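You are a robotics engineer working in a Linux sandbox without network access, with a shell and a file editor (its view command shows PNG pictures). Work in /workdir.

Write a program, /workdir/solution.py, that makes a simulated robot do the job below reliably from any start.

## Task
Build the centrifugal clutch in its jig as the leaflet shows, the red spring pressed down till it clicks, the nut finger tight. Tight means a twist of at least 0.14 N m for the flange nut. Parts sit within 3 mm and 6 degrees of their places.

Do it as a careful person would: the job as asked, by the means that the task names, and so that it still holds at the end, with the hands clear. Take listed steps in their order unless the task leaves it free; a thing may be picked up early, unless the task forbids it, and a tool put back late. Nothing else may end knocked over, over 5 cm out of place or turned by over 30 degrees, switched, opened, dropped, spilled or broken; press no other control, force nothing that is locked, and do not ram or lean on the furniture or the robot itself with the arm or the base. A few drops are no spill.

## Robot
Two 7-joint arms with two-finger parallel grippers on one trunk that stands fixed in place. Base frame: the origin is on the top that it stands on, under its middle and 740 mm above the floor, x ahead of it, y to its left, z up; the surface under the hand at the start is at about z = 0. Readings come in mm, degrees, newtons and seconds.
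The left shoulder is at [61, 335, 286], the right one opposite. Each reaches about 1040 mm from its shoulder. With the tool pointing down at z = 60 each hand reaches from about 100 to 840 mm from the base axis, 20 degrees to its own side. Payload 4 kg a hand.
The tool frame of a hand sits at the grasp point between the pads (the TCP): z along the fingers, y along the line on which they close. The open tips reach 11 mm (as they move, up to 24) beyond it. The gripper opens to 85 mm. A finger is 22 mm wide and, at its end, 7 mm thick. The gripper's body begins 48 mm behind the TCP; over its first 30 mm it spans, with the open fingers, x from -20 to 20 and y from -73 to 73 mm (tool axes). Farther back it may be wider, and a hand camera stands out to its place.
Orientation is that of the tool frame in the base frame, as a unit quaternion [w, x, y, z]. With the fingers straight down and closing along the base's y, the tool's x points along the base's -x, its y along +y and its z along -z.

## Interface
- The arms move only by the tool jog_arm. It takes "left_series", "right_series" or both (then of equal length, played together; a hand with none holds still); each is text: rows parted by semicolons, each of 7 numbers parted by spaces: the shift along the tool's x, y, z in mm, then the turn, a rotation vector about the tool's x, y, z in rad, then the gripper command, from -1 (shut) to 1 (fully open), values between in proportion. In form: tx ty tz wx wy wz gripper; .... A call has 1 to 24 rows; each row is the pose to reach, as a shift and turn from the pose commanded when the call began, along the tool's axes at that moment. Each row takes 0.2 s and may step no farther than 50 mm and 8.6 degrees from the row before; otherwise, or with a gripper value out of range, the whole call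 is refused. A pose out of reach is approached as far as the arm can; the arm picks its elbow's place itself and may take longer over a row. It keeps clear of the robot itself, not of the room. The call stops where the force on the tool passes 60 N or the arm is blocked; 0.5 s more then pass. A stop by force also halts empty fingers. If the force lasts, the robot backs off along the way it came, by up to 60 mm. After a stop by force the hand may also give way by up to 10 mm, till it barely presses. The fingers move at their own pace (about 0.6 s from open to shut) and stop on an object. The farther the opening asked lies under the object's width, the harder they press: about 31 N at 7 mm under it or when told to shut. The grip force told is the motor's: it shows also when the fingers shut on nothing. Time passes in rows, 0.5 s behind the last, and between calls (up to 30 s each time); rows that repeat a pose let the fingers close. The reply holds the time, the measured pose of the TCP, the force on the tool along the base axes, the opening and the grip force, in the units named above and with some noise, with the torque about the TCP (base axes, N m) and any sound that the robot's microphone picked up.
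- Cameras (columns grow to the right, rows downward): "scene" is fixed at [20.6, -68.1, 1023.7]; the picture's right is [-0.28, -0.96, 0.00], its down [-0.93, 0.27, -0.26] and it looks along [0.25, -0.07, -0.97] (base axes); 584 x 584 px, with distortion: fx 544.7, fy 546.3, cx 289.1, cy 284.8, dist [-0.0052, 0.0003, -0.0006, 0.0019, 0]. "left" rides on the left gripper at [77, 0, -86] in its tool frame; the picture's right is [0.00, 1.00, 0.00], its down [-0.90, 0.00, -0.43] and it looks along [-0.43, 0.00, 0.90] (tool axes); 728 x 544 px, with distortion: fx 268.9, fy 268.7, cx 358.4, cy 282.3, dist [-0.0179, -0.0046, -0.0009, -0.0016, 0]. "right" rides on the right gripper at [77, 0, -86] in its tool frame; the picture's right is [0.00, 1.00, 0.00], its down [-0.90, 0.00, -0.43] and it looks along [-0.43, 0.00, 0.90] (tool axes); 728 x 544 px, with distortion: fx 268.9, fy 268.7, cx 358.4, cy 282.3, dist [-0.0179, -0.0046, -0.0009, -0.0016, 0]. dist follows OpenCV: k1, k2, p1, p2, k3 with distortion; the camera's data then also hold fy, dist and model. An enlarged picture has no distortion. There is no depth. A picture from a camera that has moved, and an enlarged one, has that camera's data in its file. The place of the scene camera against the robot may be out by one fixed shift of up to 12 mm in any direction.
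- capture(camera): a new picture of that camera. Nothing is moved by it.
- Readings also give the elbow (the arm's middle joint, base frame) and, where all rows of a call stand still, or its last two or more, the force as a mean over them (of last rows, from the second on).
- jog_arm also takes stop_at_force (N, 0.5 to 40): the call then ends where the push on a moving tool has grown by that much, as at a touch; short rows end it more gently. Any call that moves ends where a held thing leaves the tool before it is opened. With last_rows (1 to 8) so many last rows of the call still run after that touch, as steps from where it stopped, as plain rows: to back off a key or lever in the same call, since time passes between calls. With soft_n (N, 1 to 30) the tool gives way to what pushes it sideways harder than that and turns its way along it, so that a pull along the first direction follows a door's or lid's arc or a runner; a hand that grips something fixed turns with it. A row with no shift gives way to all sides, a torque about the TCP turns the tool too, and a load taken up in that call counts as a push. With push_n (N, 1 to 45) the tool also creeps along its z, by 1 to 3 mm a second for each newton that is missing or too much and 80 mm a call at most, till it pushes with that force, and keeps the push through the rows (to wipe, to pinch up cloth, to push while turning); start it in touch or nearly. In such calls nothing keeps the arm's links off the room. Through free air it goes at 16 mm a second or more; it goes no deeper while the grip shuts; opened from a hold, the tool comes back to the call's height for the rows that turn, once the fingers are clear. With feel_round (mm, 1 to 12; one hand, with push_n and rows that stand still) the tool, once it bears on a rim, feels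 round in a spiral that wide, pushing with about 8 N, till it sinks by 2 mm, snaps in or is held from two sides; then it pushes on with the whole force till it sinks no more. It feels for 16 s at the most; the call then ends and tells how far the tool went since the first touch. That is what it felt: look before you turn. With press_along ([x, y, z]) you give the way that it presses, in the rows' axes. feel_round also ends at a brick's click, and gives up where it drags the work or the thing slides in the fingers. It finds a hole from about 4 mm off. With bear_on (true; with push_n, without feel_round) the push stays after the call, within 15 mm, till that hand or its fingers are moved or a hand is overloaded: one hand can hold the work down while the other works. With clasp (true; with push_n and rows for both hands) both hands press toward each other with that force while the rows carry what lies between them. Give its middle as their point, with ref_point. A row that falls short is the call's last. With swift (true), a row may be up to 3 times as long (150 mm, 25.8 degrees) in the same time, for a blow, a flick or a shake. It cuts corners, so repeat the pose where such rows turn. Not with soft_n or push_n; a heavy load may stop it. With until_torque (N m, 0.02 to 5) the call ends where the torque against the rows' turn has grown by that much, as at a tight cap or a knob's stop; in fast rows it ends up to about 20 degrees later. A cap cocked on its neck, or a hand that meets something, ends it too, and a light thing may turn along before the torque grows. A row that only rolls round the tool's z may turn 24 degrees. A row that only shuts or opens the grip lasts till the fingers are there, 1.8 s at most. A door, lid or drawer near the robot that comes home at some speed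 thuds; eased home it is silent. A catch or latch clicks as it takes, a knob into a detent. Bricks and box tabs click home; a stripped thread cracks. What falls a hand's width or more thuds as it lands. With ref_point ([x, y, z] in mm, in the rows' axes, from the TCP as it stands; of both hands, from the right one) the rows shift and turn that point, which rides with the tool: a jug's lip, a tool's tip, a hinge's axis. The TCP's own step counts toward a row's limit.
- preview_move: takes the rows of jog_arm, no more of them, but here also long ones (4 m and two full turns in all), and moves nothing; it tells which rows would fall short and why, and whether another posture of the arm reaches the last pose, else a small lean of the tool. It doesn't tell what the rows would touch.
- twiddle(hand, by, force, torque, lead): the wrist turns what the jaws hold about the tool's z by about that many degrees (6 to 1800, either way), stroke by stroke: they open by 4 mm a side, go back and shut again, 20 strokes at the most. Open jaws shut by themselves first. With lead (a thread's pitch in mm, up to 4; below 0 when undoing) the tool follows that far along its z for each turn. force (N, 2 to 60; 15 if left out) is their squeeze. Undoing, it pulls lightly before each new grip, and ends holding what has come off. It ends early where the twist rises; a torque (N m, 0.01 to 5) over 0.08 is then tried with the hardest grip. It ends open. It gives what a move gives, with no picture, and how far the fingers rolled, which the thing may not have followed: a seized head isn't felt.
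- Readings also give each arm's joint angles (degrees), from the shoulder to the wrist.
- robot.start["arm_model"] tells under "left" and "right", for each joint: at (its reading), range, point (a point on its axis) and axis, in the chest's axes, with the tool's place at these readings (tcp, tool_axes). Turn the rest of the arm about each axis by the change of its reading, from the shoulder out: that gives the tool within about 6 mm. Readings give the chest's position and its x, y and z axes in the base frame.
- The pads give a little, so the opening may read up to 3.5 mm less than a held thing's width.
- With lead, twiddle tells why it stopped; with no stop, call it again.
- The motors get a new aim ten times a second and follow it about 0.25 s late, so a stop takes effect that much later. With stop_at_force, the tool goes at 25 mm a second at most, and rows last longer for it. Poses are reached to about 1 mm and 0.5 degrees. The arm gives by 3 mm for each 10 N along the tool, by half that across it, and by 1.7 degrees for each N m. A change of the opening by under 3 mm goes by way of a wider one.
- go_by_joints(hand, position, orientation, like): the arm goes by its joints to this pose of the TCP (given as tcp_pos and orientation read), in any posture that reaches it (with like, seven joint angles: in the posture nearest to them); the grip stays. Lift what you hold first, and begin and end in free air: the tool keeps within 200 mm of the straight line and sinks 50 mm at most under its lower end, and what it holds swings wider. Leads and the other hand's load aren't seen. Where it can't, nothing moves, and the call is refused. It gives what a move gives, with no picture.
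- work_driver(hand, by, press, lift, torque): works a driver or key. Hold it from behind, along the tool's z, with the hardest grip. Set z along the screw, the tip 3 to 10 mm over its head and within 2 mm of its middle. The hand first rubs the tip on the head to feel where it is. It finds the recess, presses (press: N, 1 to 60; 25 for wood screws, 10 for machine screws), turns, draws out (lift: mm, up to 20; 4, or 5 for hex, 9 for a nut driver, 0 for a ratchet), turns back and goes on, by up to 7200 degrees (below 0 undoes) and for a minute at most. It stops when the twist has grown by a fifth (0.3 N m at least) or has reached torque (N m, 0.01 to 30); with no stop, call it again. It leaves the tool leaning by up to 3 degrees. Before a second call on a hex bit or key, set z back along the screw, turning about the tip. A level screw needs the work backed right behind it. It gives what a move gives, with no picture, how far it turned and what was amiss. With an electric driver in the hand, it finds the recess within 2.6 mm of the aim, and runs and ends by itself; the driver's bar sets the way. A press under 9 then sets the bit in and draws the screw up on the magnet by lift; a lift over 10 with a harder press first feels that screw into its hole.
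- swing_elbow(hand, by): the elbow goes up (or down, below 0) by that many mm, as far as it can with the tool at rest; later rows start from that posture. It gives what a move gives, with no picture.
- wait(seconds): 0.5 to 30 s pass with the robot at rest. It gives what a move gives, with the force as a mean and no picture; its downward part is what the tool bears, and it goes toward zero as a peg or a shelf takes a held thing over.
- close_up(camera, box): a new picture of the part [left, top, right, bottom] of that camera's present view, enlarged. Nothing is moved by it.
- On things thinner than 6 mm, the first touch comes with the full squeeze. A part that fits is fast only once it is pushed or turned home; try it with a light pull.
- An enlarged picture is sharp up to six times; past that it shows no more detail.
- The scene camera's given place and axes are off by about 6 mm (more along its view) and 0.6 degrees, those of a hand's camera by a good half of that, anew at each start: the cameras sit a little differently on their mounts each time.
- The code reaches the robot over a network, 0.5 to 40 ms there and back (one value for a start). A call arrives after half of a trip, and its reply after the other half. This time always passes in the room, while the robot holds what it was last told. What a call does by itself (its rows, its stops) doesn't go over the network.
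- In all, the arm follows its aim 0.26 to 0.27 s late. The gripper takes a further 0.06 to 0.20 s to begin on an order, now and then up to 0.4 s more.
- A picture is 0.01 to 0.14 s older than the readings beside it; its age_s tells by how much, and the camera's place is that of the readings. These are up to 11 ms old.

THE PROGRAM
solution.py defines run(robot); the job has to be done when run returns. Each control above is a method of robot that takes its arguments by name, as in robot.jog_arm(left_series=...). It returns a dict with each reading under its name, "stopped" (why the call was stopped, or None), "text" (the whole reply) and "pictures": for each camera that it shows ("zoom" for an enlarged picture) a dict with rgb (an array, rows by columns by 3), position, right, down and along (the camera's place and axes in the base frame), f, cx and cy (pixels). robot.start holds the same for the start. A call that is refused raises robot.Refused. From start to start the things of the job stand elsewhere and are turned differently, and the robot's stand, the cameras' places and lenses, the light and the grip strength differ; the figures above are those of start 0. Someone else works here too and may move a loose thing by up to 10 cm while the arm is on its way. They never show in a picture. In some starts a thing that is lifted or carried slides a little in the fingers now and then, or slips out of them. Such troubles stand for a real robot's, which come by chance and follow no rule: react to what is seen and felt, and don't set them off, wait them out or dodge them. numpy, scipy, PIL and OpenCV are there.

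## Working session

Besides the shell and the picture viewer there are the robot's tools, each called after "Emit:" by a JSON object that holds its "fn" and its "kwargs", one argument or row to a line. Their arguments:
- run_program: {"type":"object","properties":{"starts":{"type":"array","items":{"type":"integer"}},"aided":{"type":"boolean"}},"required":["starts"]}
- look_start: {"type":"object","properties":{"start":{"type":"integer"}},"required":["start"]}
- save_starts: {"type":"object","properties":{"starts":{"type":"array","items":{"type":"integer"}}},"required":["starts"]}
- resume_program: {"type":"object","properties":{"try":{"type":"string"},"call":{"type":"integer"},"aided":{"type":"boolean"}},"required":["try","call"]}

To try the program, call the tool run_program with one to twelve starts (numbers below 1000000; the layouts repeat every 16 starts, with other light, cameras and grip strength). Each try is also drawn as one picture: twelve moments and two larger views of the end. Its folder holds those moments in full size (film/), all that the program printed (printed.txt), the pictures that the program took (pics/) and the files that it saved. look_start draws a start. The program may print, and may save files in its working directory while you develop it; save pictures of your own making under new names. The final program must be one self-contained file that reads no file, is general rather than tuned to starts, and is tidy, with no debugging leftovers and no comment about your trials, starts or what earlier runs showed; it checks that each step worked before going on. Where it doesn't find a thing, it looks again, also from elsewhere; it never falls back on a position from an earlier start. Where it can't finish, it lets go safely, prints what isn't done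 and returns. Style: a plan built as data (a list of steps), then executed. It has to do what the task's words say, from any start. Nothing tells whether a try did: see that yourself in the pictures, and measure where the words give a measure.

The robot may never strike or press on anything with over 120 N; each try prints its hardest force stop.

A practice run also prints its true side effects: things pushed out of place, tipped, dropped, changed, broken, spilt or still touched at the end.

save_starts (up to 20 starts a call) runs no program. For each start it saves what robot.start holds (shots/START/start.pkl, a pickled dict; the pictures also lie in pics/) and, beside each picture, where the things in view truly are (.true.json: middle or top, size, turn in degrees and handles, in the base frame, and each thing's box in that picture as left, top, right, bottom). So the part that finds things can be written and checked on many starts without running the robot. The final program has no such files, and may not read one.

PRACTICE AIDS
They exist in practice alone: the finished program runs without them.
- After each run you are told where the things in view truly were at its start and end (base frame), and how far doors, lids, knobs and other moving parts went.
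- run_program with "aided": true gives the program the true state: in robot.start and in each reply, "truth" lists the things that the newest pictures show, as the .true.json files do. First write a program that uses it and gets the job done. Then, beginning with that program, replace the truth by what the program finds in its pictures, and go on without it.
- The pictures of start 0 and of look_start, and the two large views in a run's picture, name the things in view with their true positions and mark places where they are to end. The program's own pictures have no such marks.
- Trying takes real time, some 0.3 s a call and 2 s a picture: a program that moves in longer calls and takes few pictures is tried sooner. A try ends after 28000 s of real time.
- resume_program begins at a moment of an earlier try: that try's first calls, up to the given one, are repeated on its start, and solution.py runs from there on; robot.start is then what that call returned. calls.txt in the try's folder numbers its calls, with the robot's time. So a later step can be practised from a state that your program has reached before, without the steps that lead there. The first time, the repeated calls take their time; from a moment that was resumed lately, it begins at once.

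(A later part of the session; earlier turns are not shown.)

```bash
cd /workdir; ls; ls dev; wc -l dev/*.py; cat dev/lib.py; cat dev/p1_geo.py dev/p2_shape.py dev/p3_parts.py
```

```text
dev
mont.py
pics
runs
shots
solution.py
start0
tt.py
__pycache__
base0.py
cal14.pkl
ex.py
jigfit.pkl
lib.py
meas.py
p1_geo.py
p2_shape.py
p3_parts.py
p4_view.py
p5_find.py
p6_arm.py
p7_room.py
p8_job.py
pf.pkl
pf2.pkl
   39 dev/base0.py
   57 dev/ex.py
   12 dev/lib.py
   82 dev/meas.py
   91 dev/p1_geo.py
  122 dev/p2_shape.py
  104 dev/p3_parts.py
  170 dev/p4_view.py
  187 dev/p5_find.py
  215 dev/p6_arm.py
  124 dev/p7_room.py
  118 dev/p8_job.py
 1321 total
import glob,pickle,time,sys,os
for f in sorted(glob.glob('/workdir/dev/p[0-9]*_*.py')): exec(compile(open(f).read(),f,'exec'))
np.set_printoptions(precision=2,suppress=True,linewidth=200)
def truth(link):
    T={}
    for t in link.readings.get('truth',[]): T.setdefault(t['name'].split()[-1],[]).append(np.array(t['centre']))
    return T
def aimcam(A,P,yaw,tilt,dist):
    t=turn(Z,yaw)@turn(Y,tilt)@DOWN
    c=(t@A.mount)
    t[:3,3]=np.array(P)-c[:3,2]*dist-c[:3,3]
    return t
"""Builds the centrifugal clutch in its jig. Lengths are in mm, angles in degrees, poses are 4 x 4 matrices."""
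import functools
import itertools
from dataclasses import dataclass, field

import cv2
import numpy as np
from scipy.optimize import least_squares
from scipy.spatial.transform import Rotation

X, Y, Z = np.eye(3)


# ---------------------------------------------------------------- poses

def pose(position=(0, 0, 0), rotation=None):
    matrix = np.eye(4)
    matrix[:3, 3] = position
    if rotation is not None:
        matrix[:3, :3] = rotation
    return matrix


def shift(x=0.0, y=0.0, z=0.0):
    return pose((x, y, z))


def turn(axis, angle):
    return pose(rotation=Rotation.from_rotvec(unit(axis) * np.radians(angle)).as_matrix())


def twist(vector):
    """The pose for a shift (first three numbers) and a rotation vector in rad (last three)."""
    return pose(vector[:3], Rotation.from_rotvec(vector[3:]).as_matrix())


def untwist(matrix):
    return np.r_[matrix[:3, 3], Rotation.from_matrix(matrix[:3, :3]).as_rotvec()]


def inverse(matrix):
    return pose(-matrix[:3, :3].T @ matrix[:3, 3], matrix[:3, :3].T)


def apply(matrix, points):
    return np.asarray(points, float) @ matrix[:3, :3].T + matrix[:3, 3]


def unit(vectors):
    vectors = np.asarray(vectors, float)
    return vectors / (np.linalg.norm(vectors, axis=-1, keepdims=True) + 1e-12)


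def norm(vector):
    return float(np.linalg.norm(vector))


def angle_between(a, b):
    return float(np.degrees(np.arccos(np.clip(unit(a) @ unit(b), -1, 1))))


def wrap(angle, period=360.0):
    return (angle + period / 2) % period - period / 2


def heading(vector):
    return float(np.degrees(np.arctan2(vector[1], vector[0])))


def polar(radius, angle):
    return np.stack([radius * np.cos(np.radians(angle)), radius * np.sin(np.radians(angle))], -1)


def swing(a, b):
    """The smallest turn that takes direction a to direction b."""
    axis = np.cross(a, b)
    if norm(axis) < 1e-6:
        axis = np.cross(a, X if abs(unit(a)[0]) < 0.9 else Y)
    return turn(axis, angle_between(a, b))


def turned_in_place(matrix, rotation):
    return pose(matrix[:3, 3], rotation[:3, :3] @ matrix[:3, :3])


def levelled(matrix):
    return turned_in_place(matrix, swing(matrix[:3, 2], Z))


def tilt_of(matrix):
    return angle_between(matrix[:3, 2], Z)


# ---------------------------------------------------------------- shapes

def arc(radius, start=0.0, end=360.0, at=(0, 0)):
    whole = abs(end - start) == 360
    count = max(3, int(abs(end - start) / 6))
    return polar(radius, np.linspace(start, end, count, endpoint=not whole)) + at


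def rectangle(x0, x1, y0, y1):
    return np.array([[x0, y0], [x1, y0], [x1, y1], [x0, y1]], float)


class Shape:
    """A solid made of prisms along z. It knows its edges, and what it hides from a camera."""

    def __init__(self, spacing=1.0, cell=0.5):
        self.spacing, self.cell = spacing, cell
        self.points, self.tangents = np.zeros((0, 3)), np.zeros((0, 3))
        self.walls, self.prisms, self.hoops = [], [], []
        self.grid = None

    def prism(self, outline, z0, z1, holes=(), bevel=0.0, foot=True, drawn=True, hollow=False):
        """Adds a prism with a counter-clockwise outline. A hollow one has only edges, one not drawn only bulk."""
        if not hollow:
            self.prisms.append((outline, holes, z0, z1))
        for loop in [outline, *(hole[::-1] for hole in holes)] if drawn else []:
            along = unit(np.roll(loop, -1, 0) - loop)
            before = np.roll(along, 1, 0)
            outward = np.c_[along[:, 1], -along[:, 0]]
            cosine = (along * before).sum(1)
            inward = -(outward + np.roll(outward, 1, 0)) / (1 + cosine[:, None])
            self.walls.append((loop, outward, cosine < 0.8, z0, z1 - bevel))
            self.rim(loop, z1 - bevel)
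            if bevel:
                self.rim(loop + bevel * inward, z1)
            if foot:
                self.rim(loop, z0)
        return self

    def cylinder(self, radius, z0, z1, at=(0, 0), bore=0.0, **options):
        return self.prism(arc(radius, at=at), z0, z1, [arc(bore, at=at)] if bore else [], **options)

    def hoop(self, radius, thickness):
        self.hoops.append((radius, thickness / 2))
        return self.cylinder(radius + thickness / 3, thickness / 6, thickness * 5 / 6,
                             bore=radius - thickness / 3, drawn=False)

    def rim(self, loop, z):
        closed = np.vstack([loop, loop[:1]])
        run = np.r_[0, np.cumsum(np.linalg.norm(np.diff(closed, axis=0), axis=1))]
        count = max(8, int(run[-1] / self.spacing))
        marks = (np.arange(count) + 0.5) * run[-1] / count
        points = np.c_[np.interp(marks, run, closed[:, 0]), np.interp(marks, run, closed[:, 1]), np.full(count, z)]
        along = unit(np.diff(closed, axis=0))[np.searchsorted(run, marks) - 1]
        self.points = np.vstack([self.points, points])
        self.tangents = np.vstack([self.tangents, np.c_[along, np.zeros(count)]])

    def build(self):
        """Fills the grid of cells that tells inside from outside."""
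        self.corners = np.vstack([np.c_[outline, np.full(len(outline), z)]
                                  for outline, _, *heights in self.prisms for z in heights])
        self.low, self.high = self.corners.min(0) - 1, self.corners.max(0) + 1
        self.middle = (self.low + self.high) / 2
        self.radius = float(np.linalg.norm(self.corners - self.middle, axis=1).max())
        size = np.ceil((self.high - self.low) / self.cell).astype(int) + 1
        self.grid = np.zeros(size, bool)
        for outline, holes, z0, z1 in self.prisms:
            layer = np.zeros(size[:2], np.uint8)
            for loop, value in [(outline, 1), *((hole, 0) for hole in holes)]:
                cells = np.round((loop - self.low[:2]) / self.cell * 16).astype(np.int32)
                cv2.fillPoly(layer, [cells[:, ::-1].copy()], value, shift=4)
            layer = cv2.erode(layer, np.ones((3, 3), np.uint8))
            first, last = np.round((np.array([z0, z1]) - self.low[2]) / self.cell).astype(int)
            self.grid[:, :, first + 1:last] |= layer[:, :, None] > 0
        inward = np.cross(Z, self.tangents)
        (below, above), (out_below, out_above) = ([self.contains(self.points + side * inward + up * Z)
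                                                   for up in (-1.2, 1.2)] for side in (1.0, -1.0))
        flush = below & above & (out_below == out_above)
        self.points, self.tangents = self.points[~flush], self.tangents[~flush]
        return self

    def contains(self, points):
        cells = np.round((points - self.low) / self.cell).astype(int)
        cells = np.clip(cells, 0, np.array(self.grid.shape) - 1)
        return self.grid[cells[..., 0], cells[..., 1], cells[..., 2]]

    def hides(self, points, eye):
        """Which of the points this solid hides from the eye (all in the solid's own frame)."""
        rays = unit(eye - points)
        with np.errstate(divide="ignore", invalid="ignore"):
            a, b = (self.low - points) / rays, (self.high - points) / rays
        enter = np.maximum(np.nanmax(np.minimum(a, b), 1), 0.3)
        leave = np.nanmin(np.maximum(a, b), 1)
        hidden = np.zeros(len(points), bool)
        hit = leave > enter
        if hit.any():
            steps = enter[hit, None] + np.arange(0, (leave - enter)[hit].max(), 1.6 * self.cell)
            hidden[hit] = self.contains(points[hit, None] + rays[hit, None] * steps[..., None]).any(1)
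        return hidden

    def edges(self, eye):
        """Points and directions of the edges and outlines that an eye sees."""
        points, tangents = [self.points], [self.tangents]
        for loop, outward, sharp, z0, z1 in self.walls:
            facing = ((eye[:2] - loop) * outward).sum(1) > 0
            heights = np.arange(z0 + self.spacing / 2, z1, self.spacing)
            for corner in loop[sharp | (facing != np.roll(facing, 1))]:
                points.append(np.c_[np.tile(corner, (len(heights), 1)), heights])
                tangents.append(np.tile(Z, (len(heights), 1)))
        for radius, half in self.hoops:
            angles = np.arange(0, 360, np.degrees(self.spacing / radius))
            core = np.c_[polar(radius, angles), np.full(len(angles), half)]
            along = np.c_[polar(1, angles + 90), np.zeros(len(angles))]
            across = half * unit(np.cross(along, eye - core))
            points += [core + across, core - across]
            tangents += [along, along]
        points, tangents = np.vstack(points), np.vstack(tangents)
        end_on = np.abs((unit(eye - points) * tangents).sum(1)) > 0.96
        seen = ~self.hides(points, eye) & ~end_on
        return points[seen], tangents[seen]


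# ---------------------------------------------------------------- the kit

BOARD_SIZE, BOARD_TOP = np.array([640.0, 300.0]), 14.0
LEAFLET_WIDTH, LEAFLET_DEPTH, LEAFLET_HEIGHT = 420.0, 193.0, 265.0
PIN_CIRCLE, SHORT_PIN_ANGLE = 28.0, 62.0
PLATE_TOP, SHORT_PIN_TOP, HUB_TOP, TALL_PIN_TOP, SHOULDER, SHAFT_TOP = 39.2, 47.2, 55.2, 62.2, 82.5, 96.3
THREAD_PITCH, NUT_TORQUE = 1.5, 0.22
THIRDS = (0, 120, 240)


def sector(inner, outer, start, end):
    return np.vstack([arc(outer, start, end), arc(inner, end, start)])


def back_plate_shape():
    shape = Shape(1.2).cylinder(35.5, PLATE_TOP - 2.5, PLATE_TOP, bevel=0.4)
    shape.cylinder(11, PLATE_TOP, HUB_TOP, bevel=0.75).cylinder(6, HUB_TOP, SHOULDER, bevel=0.6)
    shape.cylinder(4.9, SHOULDER, SHAFT_TOP, bevel=0.7, foot=False)
    for angle in THIRDS:
        shape.cylinder(3, PLATE_TOP, TALL_PIN_TOP, at=polar(PIN_CIRCLE, angle), bevel=1.15)
        shape.cylinder(2.5, PLATE_TOP, SHORT_PIN_TOP, at=polar(PIN_CIRCLE, angle + SHORT_PIN_ANGLE), bevel=1.15)
    return shape.build()


def shoe_shape():
    holes = [arc(3.4, at=polar(27.9, 0)), arc(3.15, at=polar(27.8, 62.3))]
    shape = Shape().prism(sector(12.9, 34, -14, 96.8), 0, 10.1, holes)
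    return shape.prism(sector(34, 36.3, 14.4, 96.8), 0.2, 10.1).prism(sector(12.9, 16.9, -14, 96.8), 10.1, 16.1).build()


def cover_shape():
    outline = np.vstack([arc(6.7, angle - 60, angle + 60, polar(PIN_CIRCLE, angle)) for angle in THIRDS])
    return Shape().prism(outline, 0, 2.4, [arc(6.5), *(arc(3.6, at=polar(PIN_CIRCLE, a)) for a in THIRDS)]).build()


def drum_shape():
    holes = [arc(9), *(arc(4.2, at=polar(28, angle)) for angle in range(0, 360, 60))]
    teeth = np.vstack([polar(np.array([16.7, 20.4, 20.4, 16.7]), angle + np.array([-9, -2, 2, 9]))
                       for angle in range(15, 360, 30)])
    shape = Shape(1.5).cylinder(40.3, 0, 25, bore=37.3, drawn=False).cylinder(40.3, 0, 27.3, hollow=True)
    shape.prism(arc(39.5), 25, 28, holes, foot=False).cylinder(14.1, 28, 43.4, bore=9, foot=False)
    return shape.prism(teeth, 35.7, 39.3, [arc(14.1)]).build()


def nut_shape():
    shape = Shape(0.7).cylinder(11, 0, 1.5, bore=5.1)
    return shape.prism(polar(9.8, np.arange(0, 360, 60)), 1.5, 11.8, [arc(5.1)], bevel=0.6).build()


def ring_shape(radius, bore, height, bevel):
    return Shape(0.7).cylinder(radius, 0, height, bore=bore, bevel=bevel).build()


@dataclass
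class Pinch:
    """A way to hold a part: the point between the pads, the heading of the closing line, the width there,
    how far the tips reach past the point, and how far the pads sit to the side of it."""
    point: tuple
    heading: float
    width: float
    depth: float
    aside: float = 0.0
    for_fitting: bool = True


@dataclass(eq=False)
class Part:
    """A kind of part. `period` is the turn that leaves it the same (0: any); `two_faced`: it fits either way up."""
    name: str
    shape: Shape
    colour: str
    period: float
    two_faced: bool
    pinches: list
    rests: tuple = (0,)

    @property
    def height(self):
        return self.shape.high[2] - 1


def all_round(step, start, *pinch, **options):
    return [Pinch(pinch[0], angle, *pinch[1:], **options) for angle in range(start, 360, step)]


BOARD = Shape(8, 2).prism(rectangle(-1, 1, -1, 1) * BOARD_SIZE / 2, 0, BOARD_TOP, foot=False).build()
BACK_PLATE = back_plate_shape()
SHOE = Part("shoe", shoe_shape(), "steel", 360, False,
            [Pinch((14.35, 13.9, 8), 130.2, 57.9, 3, -3), Pinch((14.35, 13.9, 8), 310.2, 57.9, 3, 3)], (0, 90, 165))
SPRING = Part("spring", Shape().hoop(20.7, 5).build(), "red", 0, True, all_round(15, 0, (0, 0, 2.5), 46.4, 2))
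COVER = Part("cover", cover_shape(), "dark", 120, True,
             [Pinch((*polar(7, a), 1.2), a + flip, 55.4, 2.2) for a in THIRDS for flip in (0, 180)])
SPACER = Part("spacer", ring_shape(12, 6.35, 7.9, 0.4), "steel", 0, True, all_round(15, 0, (0, 0, 4), 24, 2.5), (0, 90))
BUSH = Part("bush", ring_shape(8.55, 6.25, 18, 0.6), "bronze", 0, True, all_round(15, 0, (0, 0, 10), 17, 5), (0, 90))
DRUM = Part("drum", drum_shape(), "dark", 60, False,
            all_round(30, 0, (0, 0, 37.5), 39.7, 6) + all_round(15, 0, (0, 0, 14), 80.6, 8, for_fitting=False),
            (0, 90, 150, 180))
WASHER = Part("washer", ring_shape(13, 5.2, 2.4, 0.3), "steel", 0, True, all_round(15, 0, (0, 0, 1.2), 26, 2))
NUT = Part("nut", nut_shape(), "brass", 60, False,
           all_round(60, 30, (0, 0, 7.5), 17, 4) + all_round(15, 0, (0, 0, 0.8), 22, 4, for_fitting=False),
           (0, 102, 180))
PARTS = (SHOE, SPRING, COVER, SPACER, BUSH, DRUM, WASHER, NUT)
```

```bash
cd /workdir; cat dev/p4_view.py dev/p5_find.py
```

```text
# ---------------------------------------------------------------- pictures

class View:
    """A picture with the pose of its camera; `screens` are (shape, pose) pairs that may hide things in it."""

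    def __init__(self, picture):
        self.rgb = np.ascontiguousarray(picture["rgb"])
        axes = np.c_[picture["right"], picture["down"], picture["along"]]
        self.told = pose(picture["position"], Rotation.from_matrix(axes).as_matrix())
        self.pose, self.tool = self.told, None
        self.focal = np.array([picture["f"], picture.get("fy", picture["f"])])
        self.centre = np.array([picture["cx"], picture["cy"]])
        self.bend = picture.get("dist", (0, 0))[:2]
        self.size = np.array(self.rgb.shape[1::-1])
        self.screens = []
        self.tones = {}

    @property
    def eye(self):
        return self.pose[:3, 3]

    def project(self, points):
        local = apply(inverse(self.pose), points)
        flat = local[..., :2] / np.maximum(local[..., 2:], 1.0)
        square = np.minimum((flat ** 2).sum(-1, keepdims=True), 4.0)
        return flat * (1 + self.bend[0] * square + self.bend[1] * square ** 2) * self.focal + self.centre

    def shows(self, pixels, margin=2):
        return ((pixels > margin) & (pixels < self.size - 1 - margin)).all(-1)

    def ray(self, pixels):
        flat = (np.asarray(pixels, float) - self.centre) / self.focal
        flat /= 1 + self.bend[0] * (flat ** 2).sum(-1, keepdims=True)
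        return unit(np.concatenate([flat, np.ones_like(flat[..., :1])], -1)) @ self.pose[:3, :3].T

    def at_height(self, pixels, z):
        rays = self.ray(pixels)
        return self.eye + rays * (z - self.eye[2]) / np.minimum(rays[..., 2:], -0.02)

    def scale(self, point):
        """Pixels per mm at a point."""
        return self.focal[0] / max((point - self.eye) @ self.pose[:3, 2], 1.0)

    def tone(self, blur):
        """Log brightness and two log colour ratios; the latter are stressed, as shadows leave them alone."""
        blur = max(0.8, round(blur * 2) / 2)
        if blur not in self.tones:
            r, g, b = cv2.split(np.log(cv2.GaussianBlur(self.rgb.astype(np.float32), (0, 0), blur) + 25))
            self.tones[blur] = cv2.merge([(r + g + b) / 3, 2.0 * (r - g), 1.2 * ((r + g) / 2 - b)])
        return self.tones[blur]

    def sample(self, image, pixels):
        pixels = pixels.astype(np.float32)
        return cv2.remap(image, pixels[..., 0], pixels[..., 1], cv2.INTER_LINEAR, borderMode=cv2.BORDER_REPLICATE)

    def outline(self, shape, where):
        """The shape's visible edges: points in its own frame, their pixels, and the normals in the picture."""
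        points, tangents = shape.edges(apply(inverse(where), self.eye))
        world = apply(where, points)
        pixels = self.project(world)
        seen = self.shows(pixels)
        for screen, place in self.screens:
            back = inverse(place)
            seen &= ~screen.hides(apply(back, world), apply(back, self.eye))
        along = unit(self.project(apply(where, points + 0.1 * tangents)) - pixels)
        return points[seen], pixels[seen], np.c_[along[:, 1], -along[:, 0]][seen]

    def match(self, shape, where, spread):
        """For each edge point of the shape, the edges that the picture has within a few spreads (mm) of it."""
        points, pixels, normals = self.outline(shape, where)
        if len(points) < 5:
            return None
        scale = self.scale(apply(where, shape.middle))
        spread = max(spread * scale, 0.7)
        step = max(0.5, spread / 4)
        offsets = np.arange(-14, 15) * step
        tone = self.tone(max(step, 0.12 * scale))
        line = pixels[:, None] + normals[:, None] * offsets[:, None]
        aside = np.c_[-normals[:, 1], normals[:, 0]][:, None] * max(1.0, 0.4 * scale, step)
        left, middle, right = (self.sample(tone, line + k * aside) for k in (-1, 0, 1))
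        profile = (left + middle + right) / 3
        width = max(step, 0.12 * scale, 0.8)
        across = np.linalg.norm(profile[:, 2:] - profile[:, :-2], axis=2) / (2 * step)
        along = np.linalg.norm(right - left, axis=2)[:, 1:-1] / (2 * norm(aside[0]))
        a, b, c = across[:, :-2], across[:, 1:-1], across[:, 2:]
        contrast = 2.5 * width * np.maximum(b - 1.5 * along[:, 1:-1], 0)
        strength = contrast ** 2 / (contrast ** 2 + 0.12 ** 2) * ((b > a) & (b >= c))
        found = offsets[2:-2] + step * np.clip((a - c) / (2 * (a + c - 2 * b) - 1e-9), -0.5, 0.5)
        return Match(self, points, pixels, normals, found, strength, spread, scale)


@dataclass
class Match:
    view: View
    points: np.ndarray
    pixels: np.ndarray
    normals: np.ndarray
    found: np.ndarray
    strength: np.ndarray
    spread: float
    scale: float

    def moved(self, where):
        """How far each point lies along its normal from where it was looked for."""
        return ((self.view.project(apply(where, self.points)) - self.pixels) * self.normals).sum(1)

    def pull(self, moved):
        """Each point's way to the edges near it, and how much it counts."""
        gap = self.found - moved[:, None]
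        weight = self.strength * np.exp(-0.5 * (gap / self.spread) ** 2)
        total = weight.sum(1)
        return (weight * gap).sum(1) / (total + 1e-9), total / (total + 0.3)

    def support(self):
        """For each point, from 0 to 1, how well an edge of the picture bears it out."""
        return (np.sqrt(self.strength) * np.exp(-0.5 * (self.found / self.spread) ** 2)).max(1)


def settle(values, limits, spreads, matches_at, moved_at):
    """Moves parameters till model edges lie on picture edges; `limits` are their expected sizes."""
    values, limits = np.array(values, float), np.array(limits, float)
    for spread in spreads:
        matches = matches_at(values, spread)
        if not matches:
            break
        moved = moved_at(values, matches)
        nudges = np.eye(len(values)) * np.minimum(limits, 1.0) * 0.01
        slopes = [(np.concatenate(moved_at(values + nudge, matches)) - np.concatenate(moved)) / nudge.max()
                  for nudge in nudges]
        slope = np.array(slopes).T
        cuts = np.cumsum([len(m) for m in moved])[:-1]
        noise = np.concatenate([np.full(len(m.points), 3 * m.spread) for m in matches])
        change = np.zeros(len(values))
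        for _ in range(6):
            now = np.split(np.concatenate(moved) + slope @ change, cuts)
            gap, weight = (np.concatenate(k) for k in zip(*(m.pull(n) for m, n in zip(matches, now))))
            weighted = slope.T * weight / noise ** 2
            change += np.linalg.solve(weighted @ slope + np.diag(limits ** -2.0),
                                      weighted @ gap - (values + change) / limits ** 2)
        values += change
    return values


COARSE, FINE = (2.0, 1.4, 1.0, 0.7), (0.7, 0.5, 0.35, 0.25, 0.18, 0.18)


def fit(shape, where, views, spreads=FINE, shifts=(10, 10, 10), turns=(20, 20, 20), axes=None):
    """Refines a pose in the views. Shifts and turns say how far it may be off, along `axes` or the base's."""
    frame = pose(apply(where, shape.middle), axes)
    local = inverse(frame) @ where

    def placed(values):
        return frame @ twist(values) @ local

    def matches_at(values, spread):
        return [m for m in (view.match(shape, placed(values), spread) for view in views) if m]

    def moved_at(values, matches):
        return [m.moved(placed(values)) for m in matches]

    limits = np.maximum(np.r_[shifts, np.radians(turns)], 1e-5)
    return placed(settle(np.zeros(6), limits, spreads, matches_at, moved_at))


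def agreement(shape, where, views, spread=0.3):
    """From 0 to 1, how much of the shape's outline the pictures show at this pose."""
    matches = [view.match(shape, where, spread) for view in views]
    return float(np.mean([m.support().mean() if m else 0.0 for m in matches]))


# ---------------------------------------------------------------- finding things

def colour_logs(rgb):
    """Log brightness, log red over green, and log blue over green."""
    r, g, b = np.moveaxis(np.log(np.asarray(rgb, np.float32) + 8), -1, 0)
    return np.stack([(r + g + b) / 3, r - g, b - g], -1)


def is_green(logs):
    return (logs[..., 1] + logs[..., 2] < -0.11) & (logs[..., 1] - logs[..., 2] < 0.24) & (logs[..., 0] > 3.9)


def plan_view(view, frame, low, high, cell, z):
    """The picture's colour logs on a grid in a level frame, and where the picture has them."""
    grid = np.stack(np.meshgrid(*(np.arange(a, b, cell) for a, b in zip(low, high)), indexing="ij"), -1)
    world = apply(frame, np.dstack([grid, np.full(grid.shape[:2], z)]))
    pixels = view.project(world)
    seen = view.shows(pixels) & ((world - view.eye) @ view.pose[:3, 2] > 50)
    if view.tool is not None:
        local = apply(inverse(view.pose), world)
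        seen &= local[..., 1] < 0.17 * local[..., 2]
    smooth = cv2.GaussianBlur(view.rgb, (0, 0), max(0.6, 0.5 * cell * view.scale(world.mean((0, 1)))))
    return grid, colour_logs(view.sample(smooth, pixels)), seen


def patches(mask, least=1):
    """The connected patches of a mask, the largest first."""
    count, labels, stats, _ = cv2.connectedComponentsWithStats(mask.astype(np.uint8))
    return [labels == k for k in sorted(range(1, count), key=lambda k: -stats[k, 4]) if stats[k, 4] >= least]


def disc(size):
    return cv2.getStructuringElement(cv2.MORPH_ELLIPSE, (size, size))


def opened(mask, size):
    return cv2.morphologyEx(mask.astype(np.uint8), cv2.MORPH_OPEN, disc(size)) > 0


def closed(mask, size):
    return cv2.morphologyEx(mask.astype(np.uint8), cv2.MORPH_CLOSE, disc(size)) > 0


def find_board(views):
    """The green board's pose, its y toward the white leaflet; None if too little of it shows."""
    plans = [plan_view(view, np.eye(4), (0, -700), (1000, 700), 4, BOARD_TOP) for view in views]
    grid = plans[0][0]
    green = np.any([opened(is_green(logs) & seen, 7) for _, logs, seen in plans], 0)
    if green.sum() * 16 < 0.35 * BOARD_SIZE.prod():
        return None
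    best = (-np.inf, None)
    evidence = np.where(green, 1.0, np.where(np.any([seen for *_, seen in plans], 0), -0.3, 0.0)).astype(np.float32)
    for yaw in np.arange(0, 180, 2.0):
        stencil = np.zeros((181, 181), np.float32)
        corners = apply(turn(Z, yaw), np.c_[rectangle(-1, 1, -1, 1) * BOARD_SIZE / 2, np.zeros(4)])[:, :2] / 4 + 90
        cv2.fillPoly(stencil, [np.round(corners[:, ::-1]).astype(np.int32)], 1.0)
        score = cv2.filter2D(evidence, -1, stencil, borderType=cv2.BORDER_CONSTANT)
        if score.max() > best[0]:
            best = (score.max(), shift(*grid[np.unravel_index(score.argmax(), score.shape)]) @ turn(Z, yaw))
    sides = (best[1], best[1] @ turn(Z, 180))
    return max(sides, key=lambda board: sum(paper_beside(view, board)[1].sum() for view in views))


def board_colour(view, board):
    """The board's colour logs in this picture; they give the picture's brightness and colour cast."""
    _, logs, seen = plan_view(view, board, -BOARD_SIZE / 2, BOARD_SIZE / 2, 4, BOARD_TOP)
    green = is_green(logs) & seen
    return np.median(logs[green], 0) if green.sum() > 30 else None


def paper_beside(view, board):
    """A grid along the board's far side, and where it shows paper."""
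    grid, logs, seen = plan_view(view, board, (-450, BOARD_SIZE[1] / 2 + 6), (450, BOARD_SIZE[1] / 2 + 130), 2, 0)
    tone = board_colour(view, board)
    if tone is None:
        return grid, np.zeros_like(seen)
    bright, red, blue = np.moveaxis(logs - tone, -1, 0)
    return grid, seen & (bright > 0.25) & (blue > -0.08) & (red < 0.24)


def find_leaflet(view, board):
    """The middle, the foot and the half width of the leaflet in the board's frame, or None."""
    grid, paper = paper_beside(view, board)
    strips = cv2.morphologyEx(paper.astype(np.uint8), cv2.MORPH_OPEN, np.ones((41, 1), np.uint8)) > 0
    if strips.sum() < 400:
        return None
    foot = grid[strips][:, 1].min()
    along = grid[strips & (grid[..., 1] < foot + 24)][:, 0]
    width = along.max() - along.min()
    return (along.max() + along.min()) / 2, foot - 2, LEAFLET_WIDTH / 2 + 10 + max(LEAFLET_WIDTH - width, 0) / 2


def find_back_plate(view, board):
    """The middle of the brass back plate on the board, or None."""
    grid, logs, seen = plan_view(view, board, -BOARD_SIZE / 2, BOARD_SIZE / 2, 2, BOARD_TOP + PLATE_TOP)
    _, red, blue = np.moveaxis(logs - board_colour(view, board), -1, 0)
    found = patches(closed(seen & (blue < -0.22) & (red + blue < -0.03), 9), 300)
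    if not found:
        return None
    middle, _ = cv2.minEnclosingCircle(grid[found[0]].astype(np.float32))
    return apply(board, (*middle, BOARD_TOP))


class EdgeMap:
    """For every direction, each pixel's nearness to an edge of that direction, at a coarse scale."""
    DIRECTIONS = 8

    def __init__(self, view, point, half, resolution):
        self.view, self.resolution = view, resolution
        scale = view.scale(point)
        self.factor = resolution / scale
        self.origin = view.project(point) - half * scale
        size = int(2 * half * resolution)
        pixels = self.origin + np.stack(np.meshgrid(np.arange(size), np.arange(size)), -1) / self.factor
        tone = view.sample(view.tone(0.5 / self.factor), pixels)
        dx, dy = (cv2.Sobel(tone, cv2.CV_32F, *order) / 4 for order in ((1, 0), (0, 1)))
        xx, xy, yy = (dx * dx).sum(2), (dx * dy).sum(2), (dy * dy).sum(2)
        power = np.hypot(xx - yy, 2 * xy)
        angle = np.arctan2(2 * xy, xx - yy) / 2
        step = np.dstack([np.cos(angle), np.sin(angle)])
        cells = np.stack(np.meshgrid(np.arange(size), np.arange(size)), -1)
        crest = (power >= view.sample(power, cells + step)) & (power >= view.sample(power, cells - step))
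        strength = power / (power + 0.13 ** 2) * crest * view.shows(pixels)
        self.maps = np.zeros((self.DIRECTIONS, size, size), np.float32)
        for k in range(self.DIRECTIONS):
            layer = (strength * np.cos(angle - k * np.pi / self.DIRECTIONS) ** 12).astype(np.float32)
            self.maps[k] = np.maximum.reduce([layer, 0.8 * cv2.dilate(layer, disc(3)), 0.45 * cv2.dilate(layer, disc(5))])

    def best_shift(self, shape, where, reach):
        """Slides the shape's outline over the picture by up to `reach` mm; gives the best score and the ray to
        the shape's middle there."""
        _, pixels, normals = self.view.outline(shape, where)
        if len(pixels) < 10:
            return 0.0, None
        keep = slice(None, None, max(1, len(pixels) // 140))
        span, size = int(reach * self.resolution), self.maps.shape[1]
        cells = np.round((pixels[keep] - self.origin) * self.factor).astype(int) - span
        layers = np.round(np.arctan2(normals[keep, 1], normals[keep, 0]) / np.pi * self.DIRECTIONS).astype(int)
        total = np.zeros((2 * span + 1, 2 * span + 1), np.float32)
        for (x, y), layer in zip(cells, layers % self.DIRECTIONS):
            if 0 <= min(x, y) and max(x, y) + 2 * span < size:
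                total += self.maps[layer, y:y + 2 * span + 1, x:x + 2 * span + 1]
        row, column = np.unravel_index(total.argmax(), total.shape)
        pixel = self.view.project(apply(where, shape.middle)) + (np.array([column, row]) - span) / self.factor
        return float(total.max()) / len(cells), self.view.ray(pixel)


def slide_to_edges(shape, guesses, view, reach, resolution=1.3):
    """Each guessed pose moved, at its own height, to where its outline suits the picture best; best first."""
    edges = EdgeMap(view, apply(guesses[0], shape.middle), 1.3 * shape.radius + reach + 12, resolution)
    scored = []
    for where in guesses:
        score, ray = edges.best_shift(shape, where, reach)
        if ray is not None:
            middle = apply(where, shape.middle)
            scored.append((score, pose(view.eye + ray * (middle[2] - view.eye[2]) / ray[2] - middle) @ where))
    return sorted(scored, key=lambda pair: -pair[0])


def calibrate(views, places):
    """The camera's error on its mount, and the back plate's pose, from views in which it was found at `places`."""
    marks = BACK_PLATE.points[::9]
    targets = [view.project(apply(place, marks)) for view, place in zip(views, places)]
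    start = pose((*np.mean([place[:2, 3] for place in places], 0), BOARD_TOP), places[0][:3, :3])
    limits = np.array([10, 10, 0.3, 1e-4, 1e-4, 0.1, 5, 5, 5, 0.012, 0.012, 0.012])

    def placed(values):
        for view in views:
            view.pose = view.told @ twist(values[6:])
        return start @ twist(values[:6])

    def misses(values):
        where = apply(placed(values), marks)
        return np.r_[np.ravel([(v.project(where) - t) / 10 for v, t in zip(views, targets)]), values / limits]

    def matches_at(values, spread):
        where = placed(values)
        return [m for m in (view.match(BACK_PLATE, where, spread) for view in views) if m]

    def moved_at(values, matches):
        where = placed(values)
        return [m.moved(where) for m in matches]

    values = settle(least_squares(misses, np.zeros(12), x_scale=limits).x, limits, FINE, matches_at, moved_at)
    return twist(values[6:]), placed(values)
```

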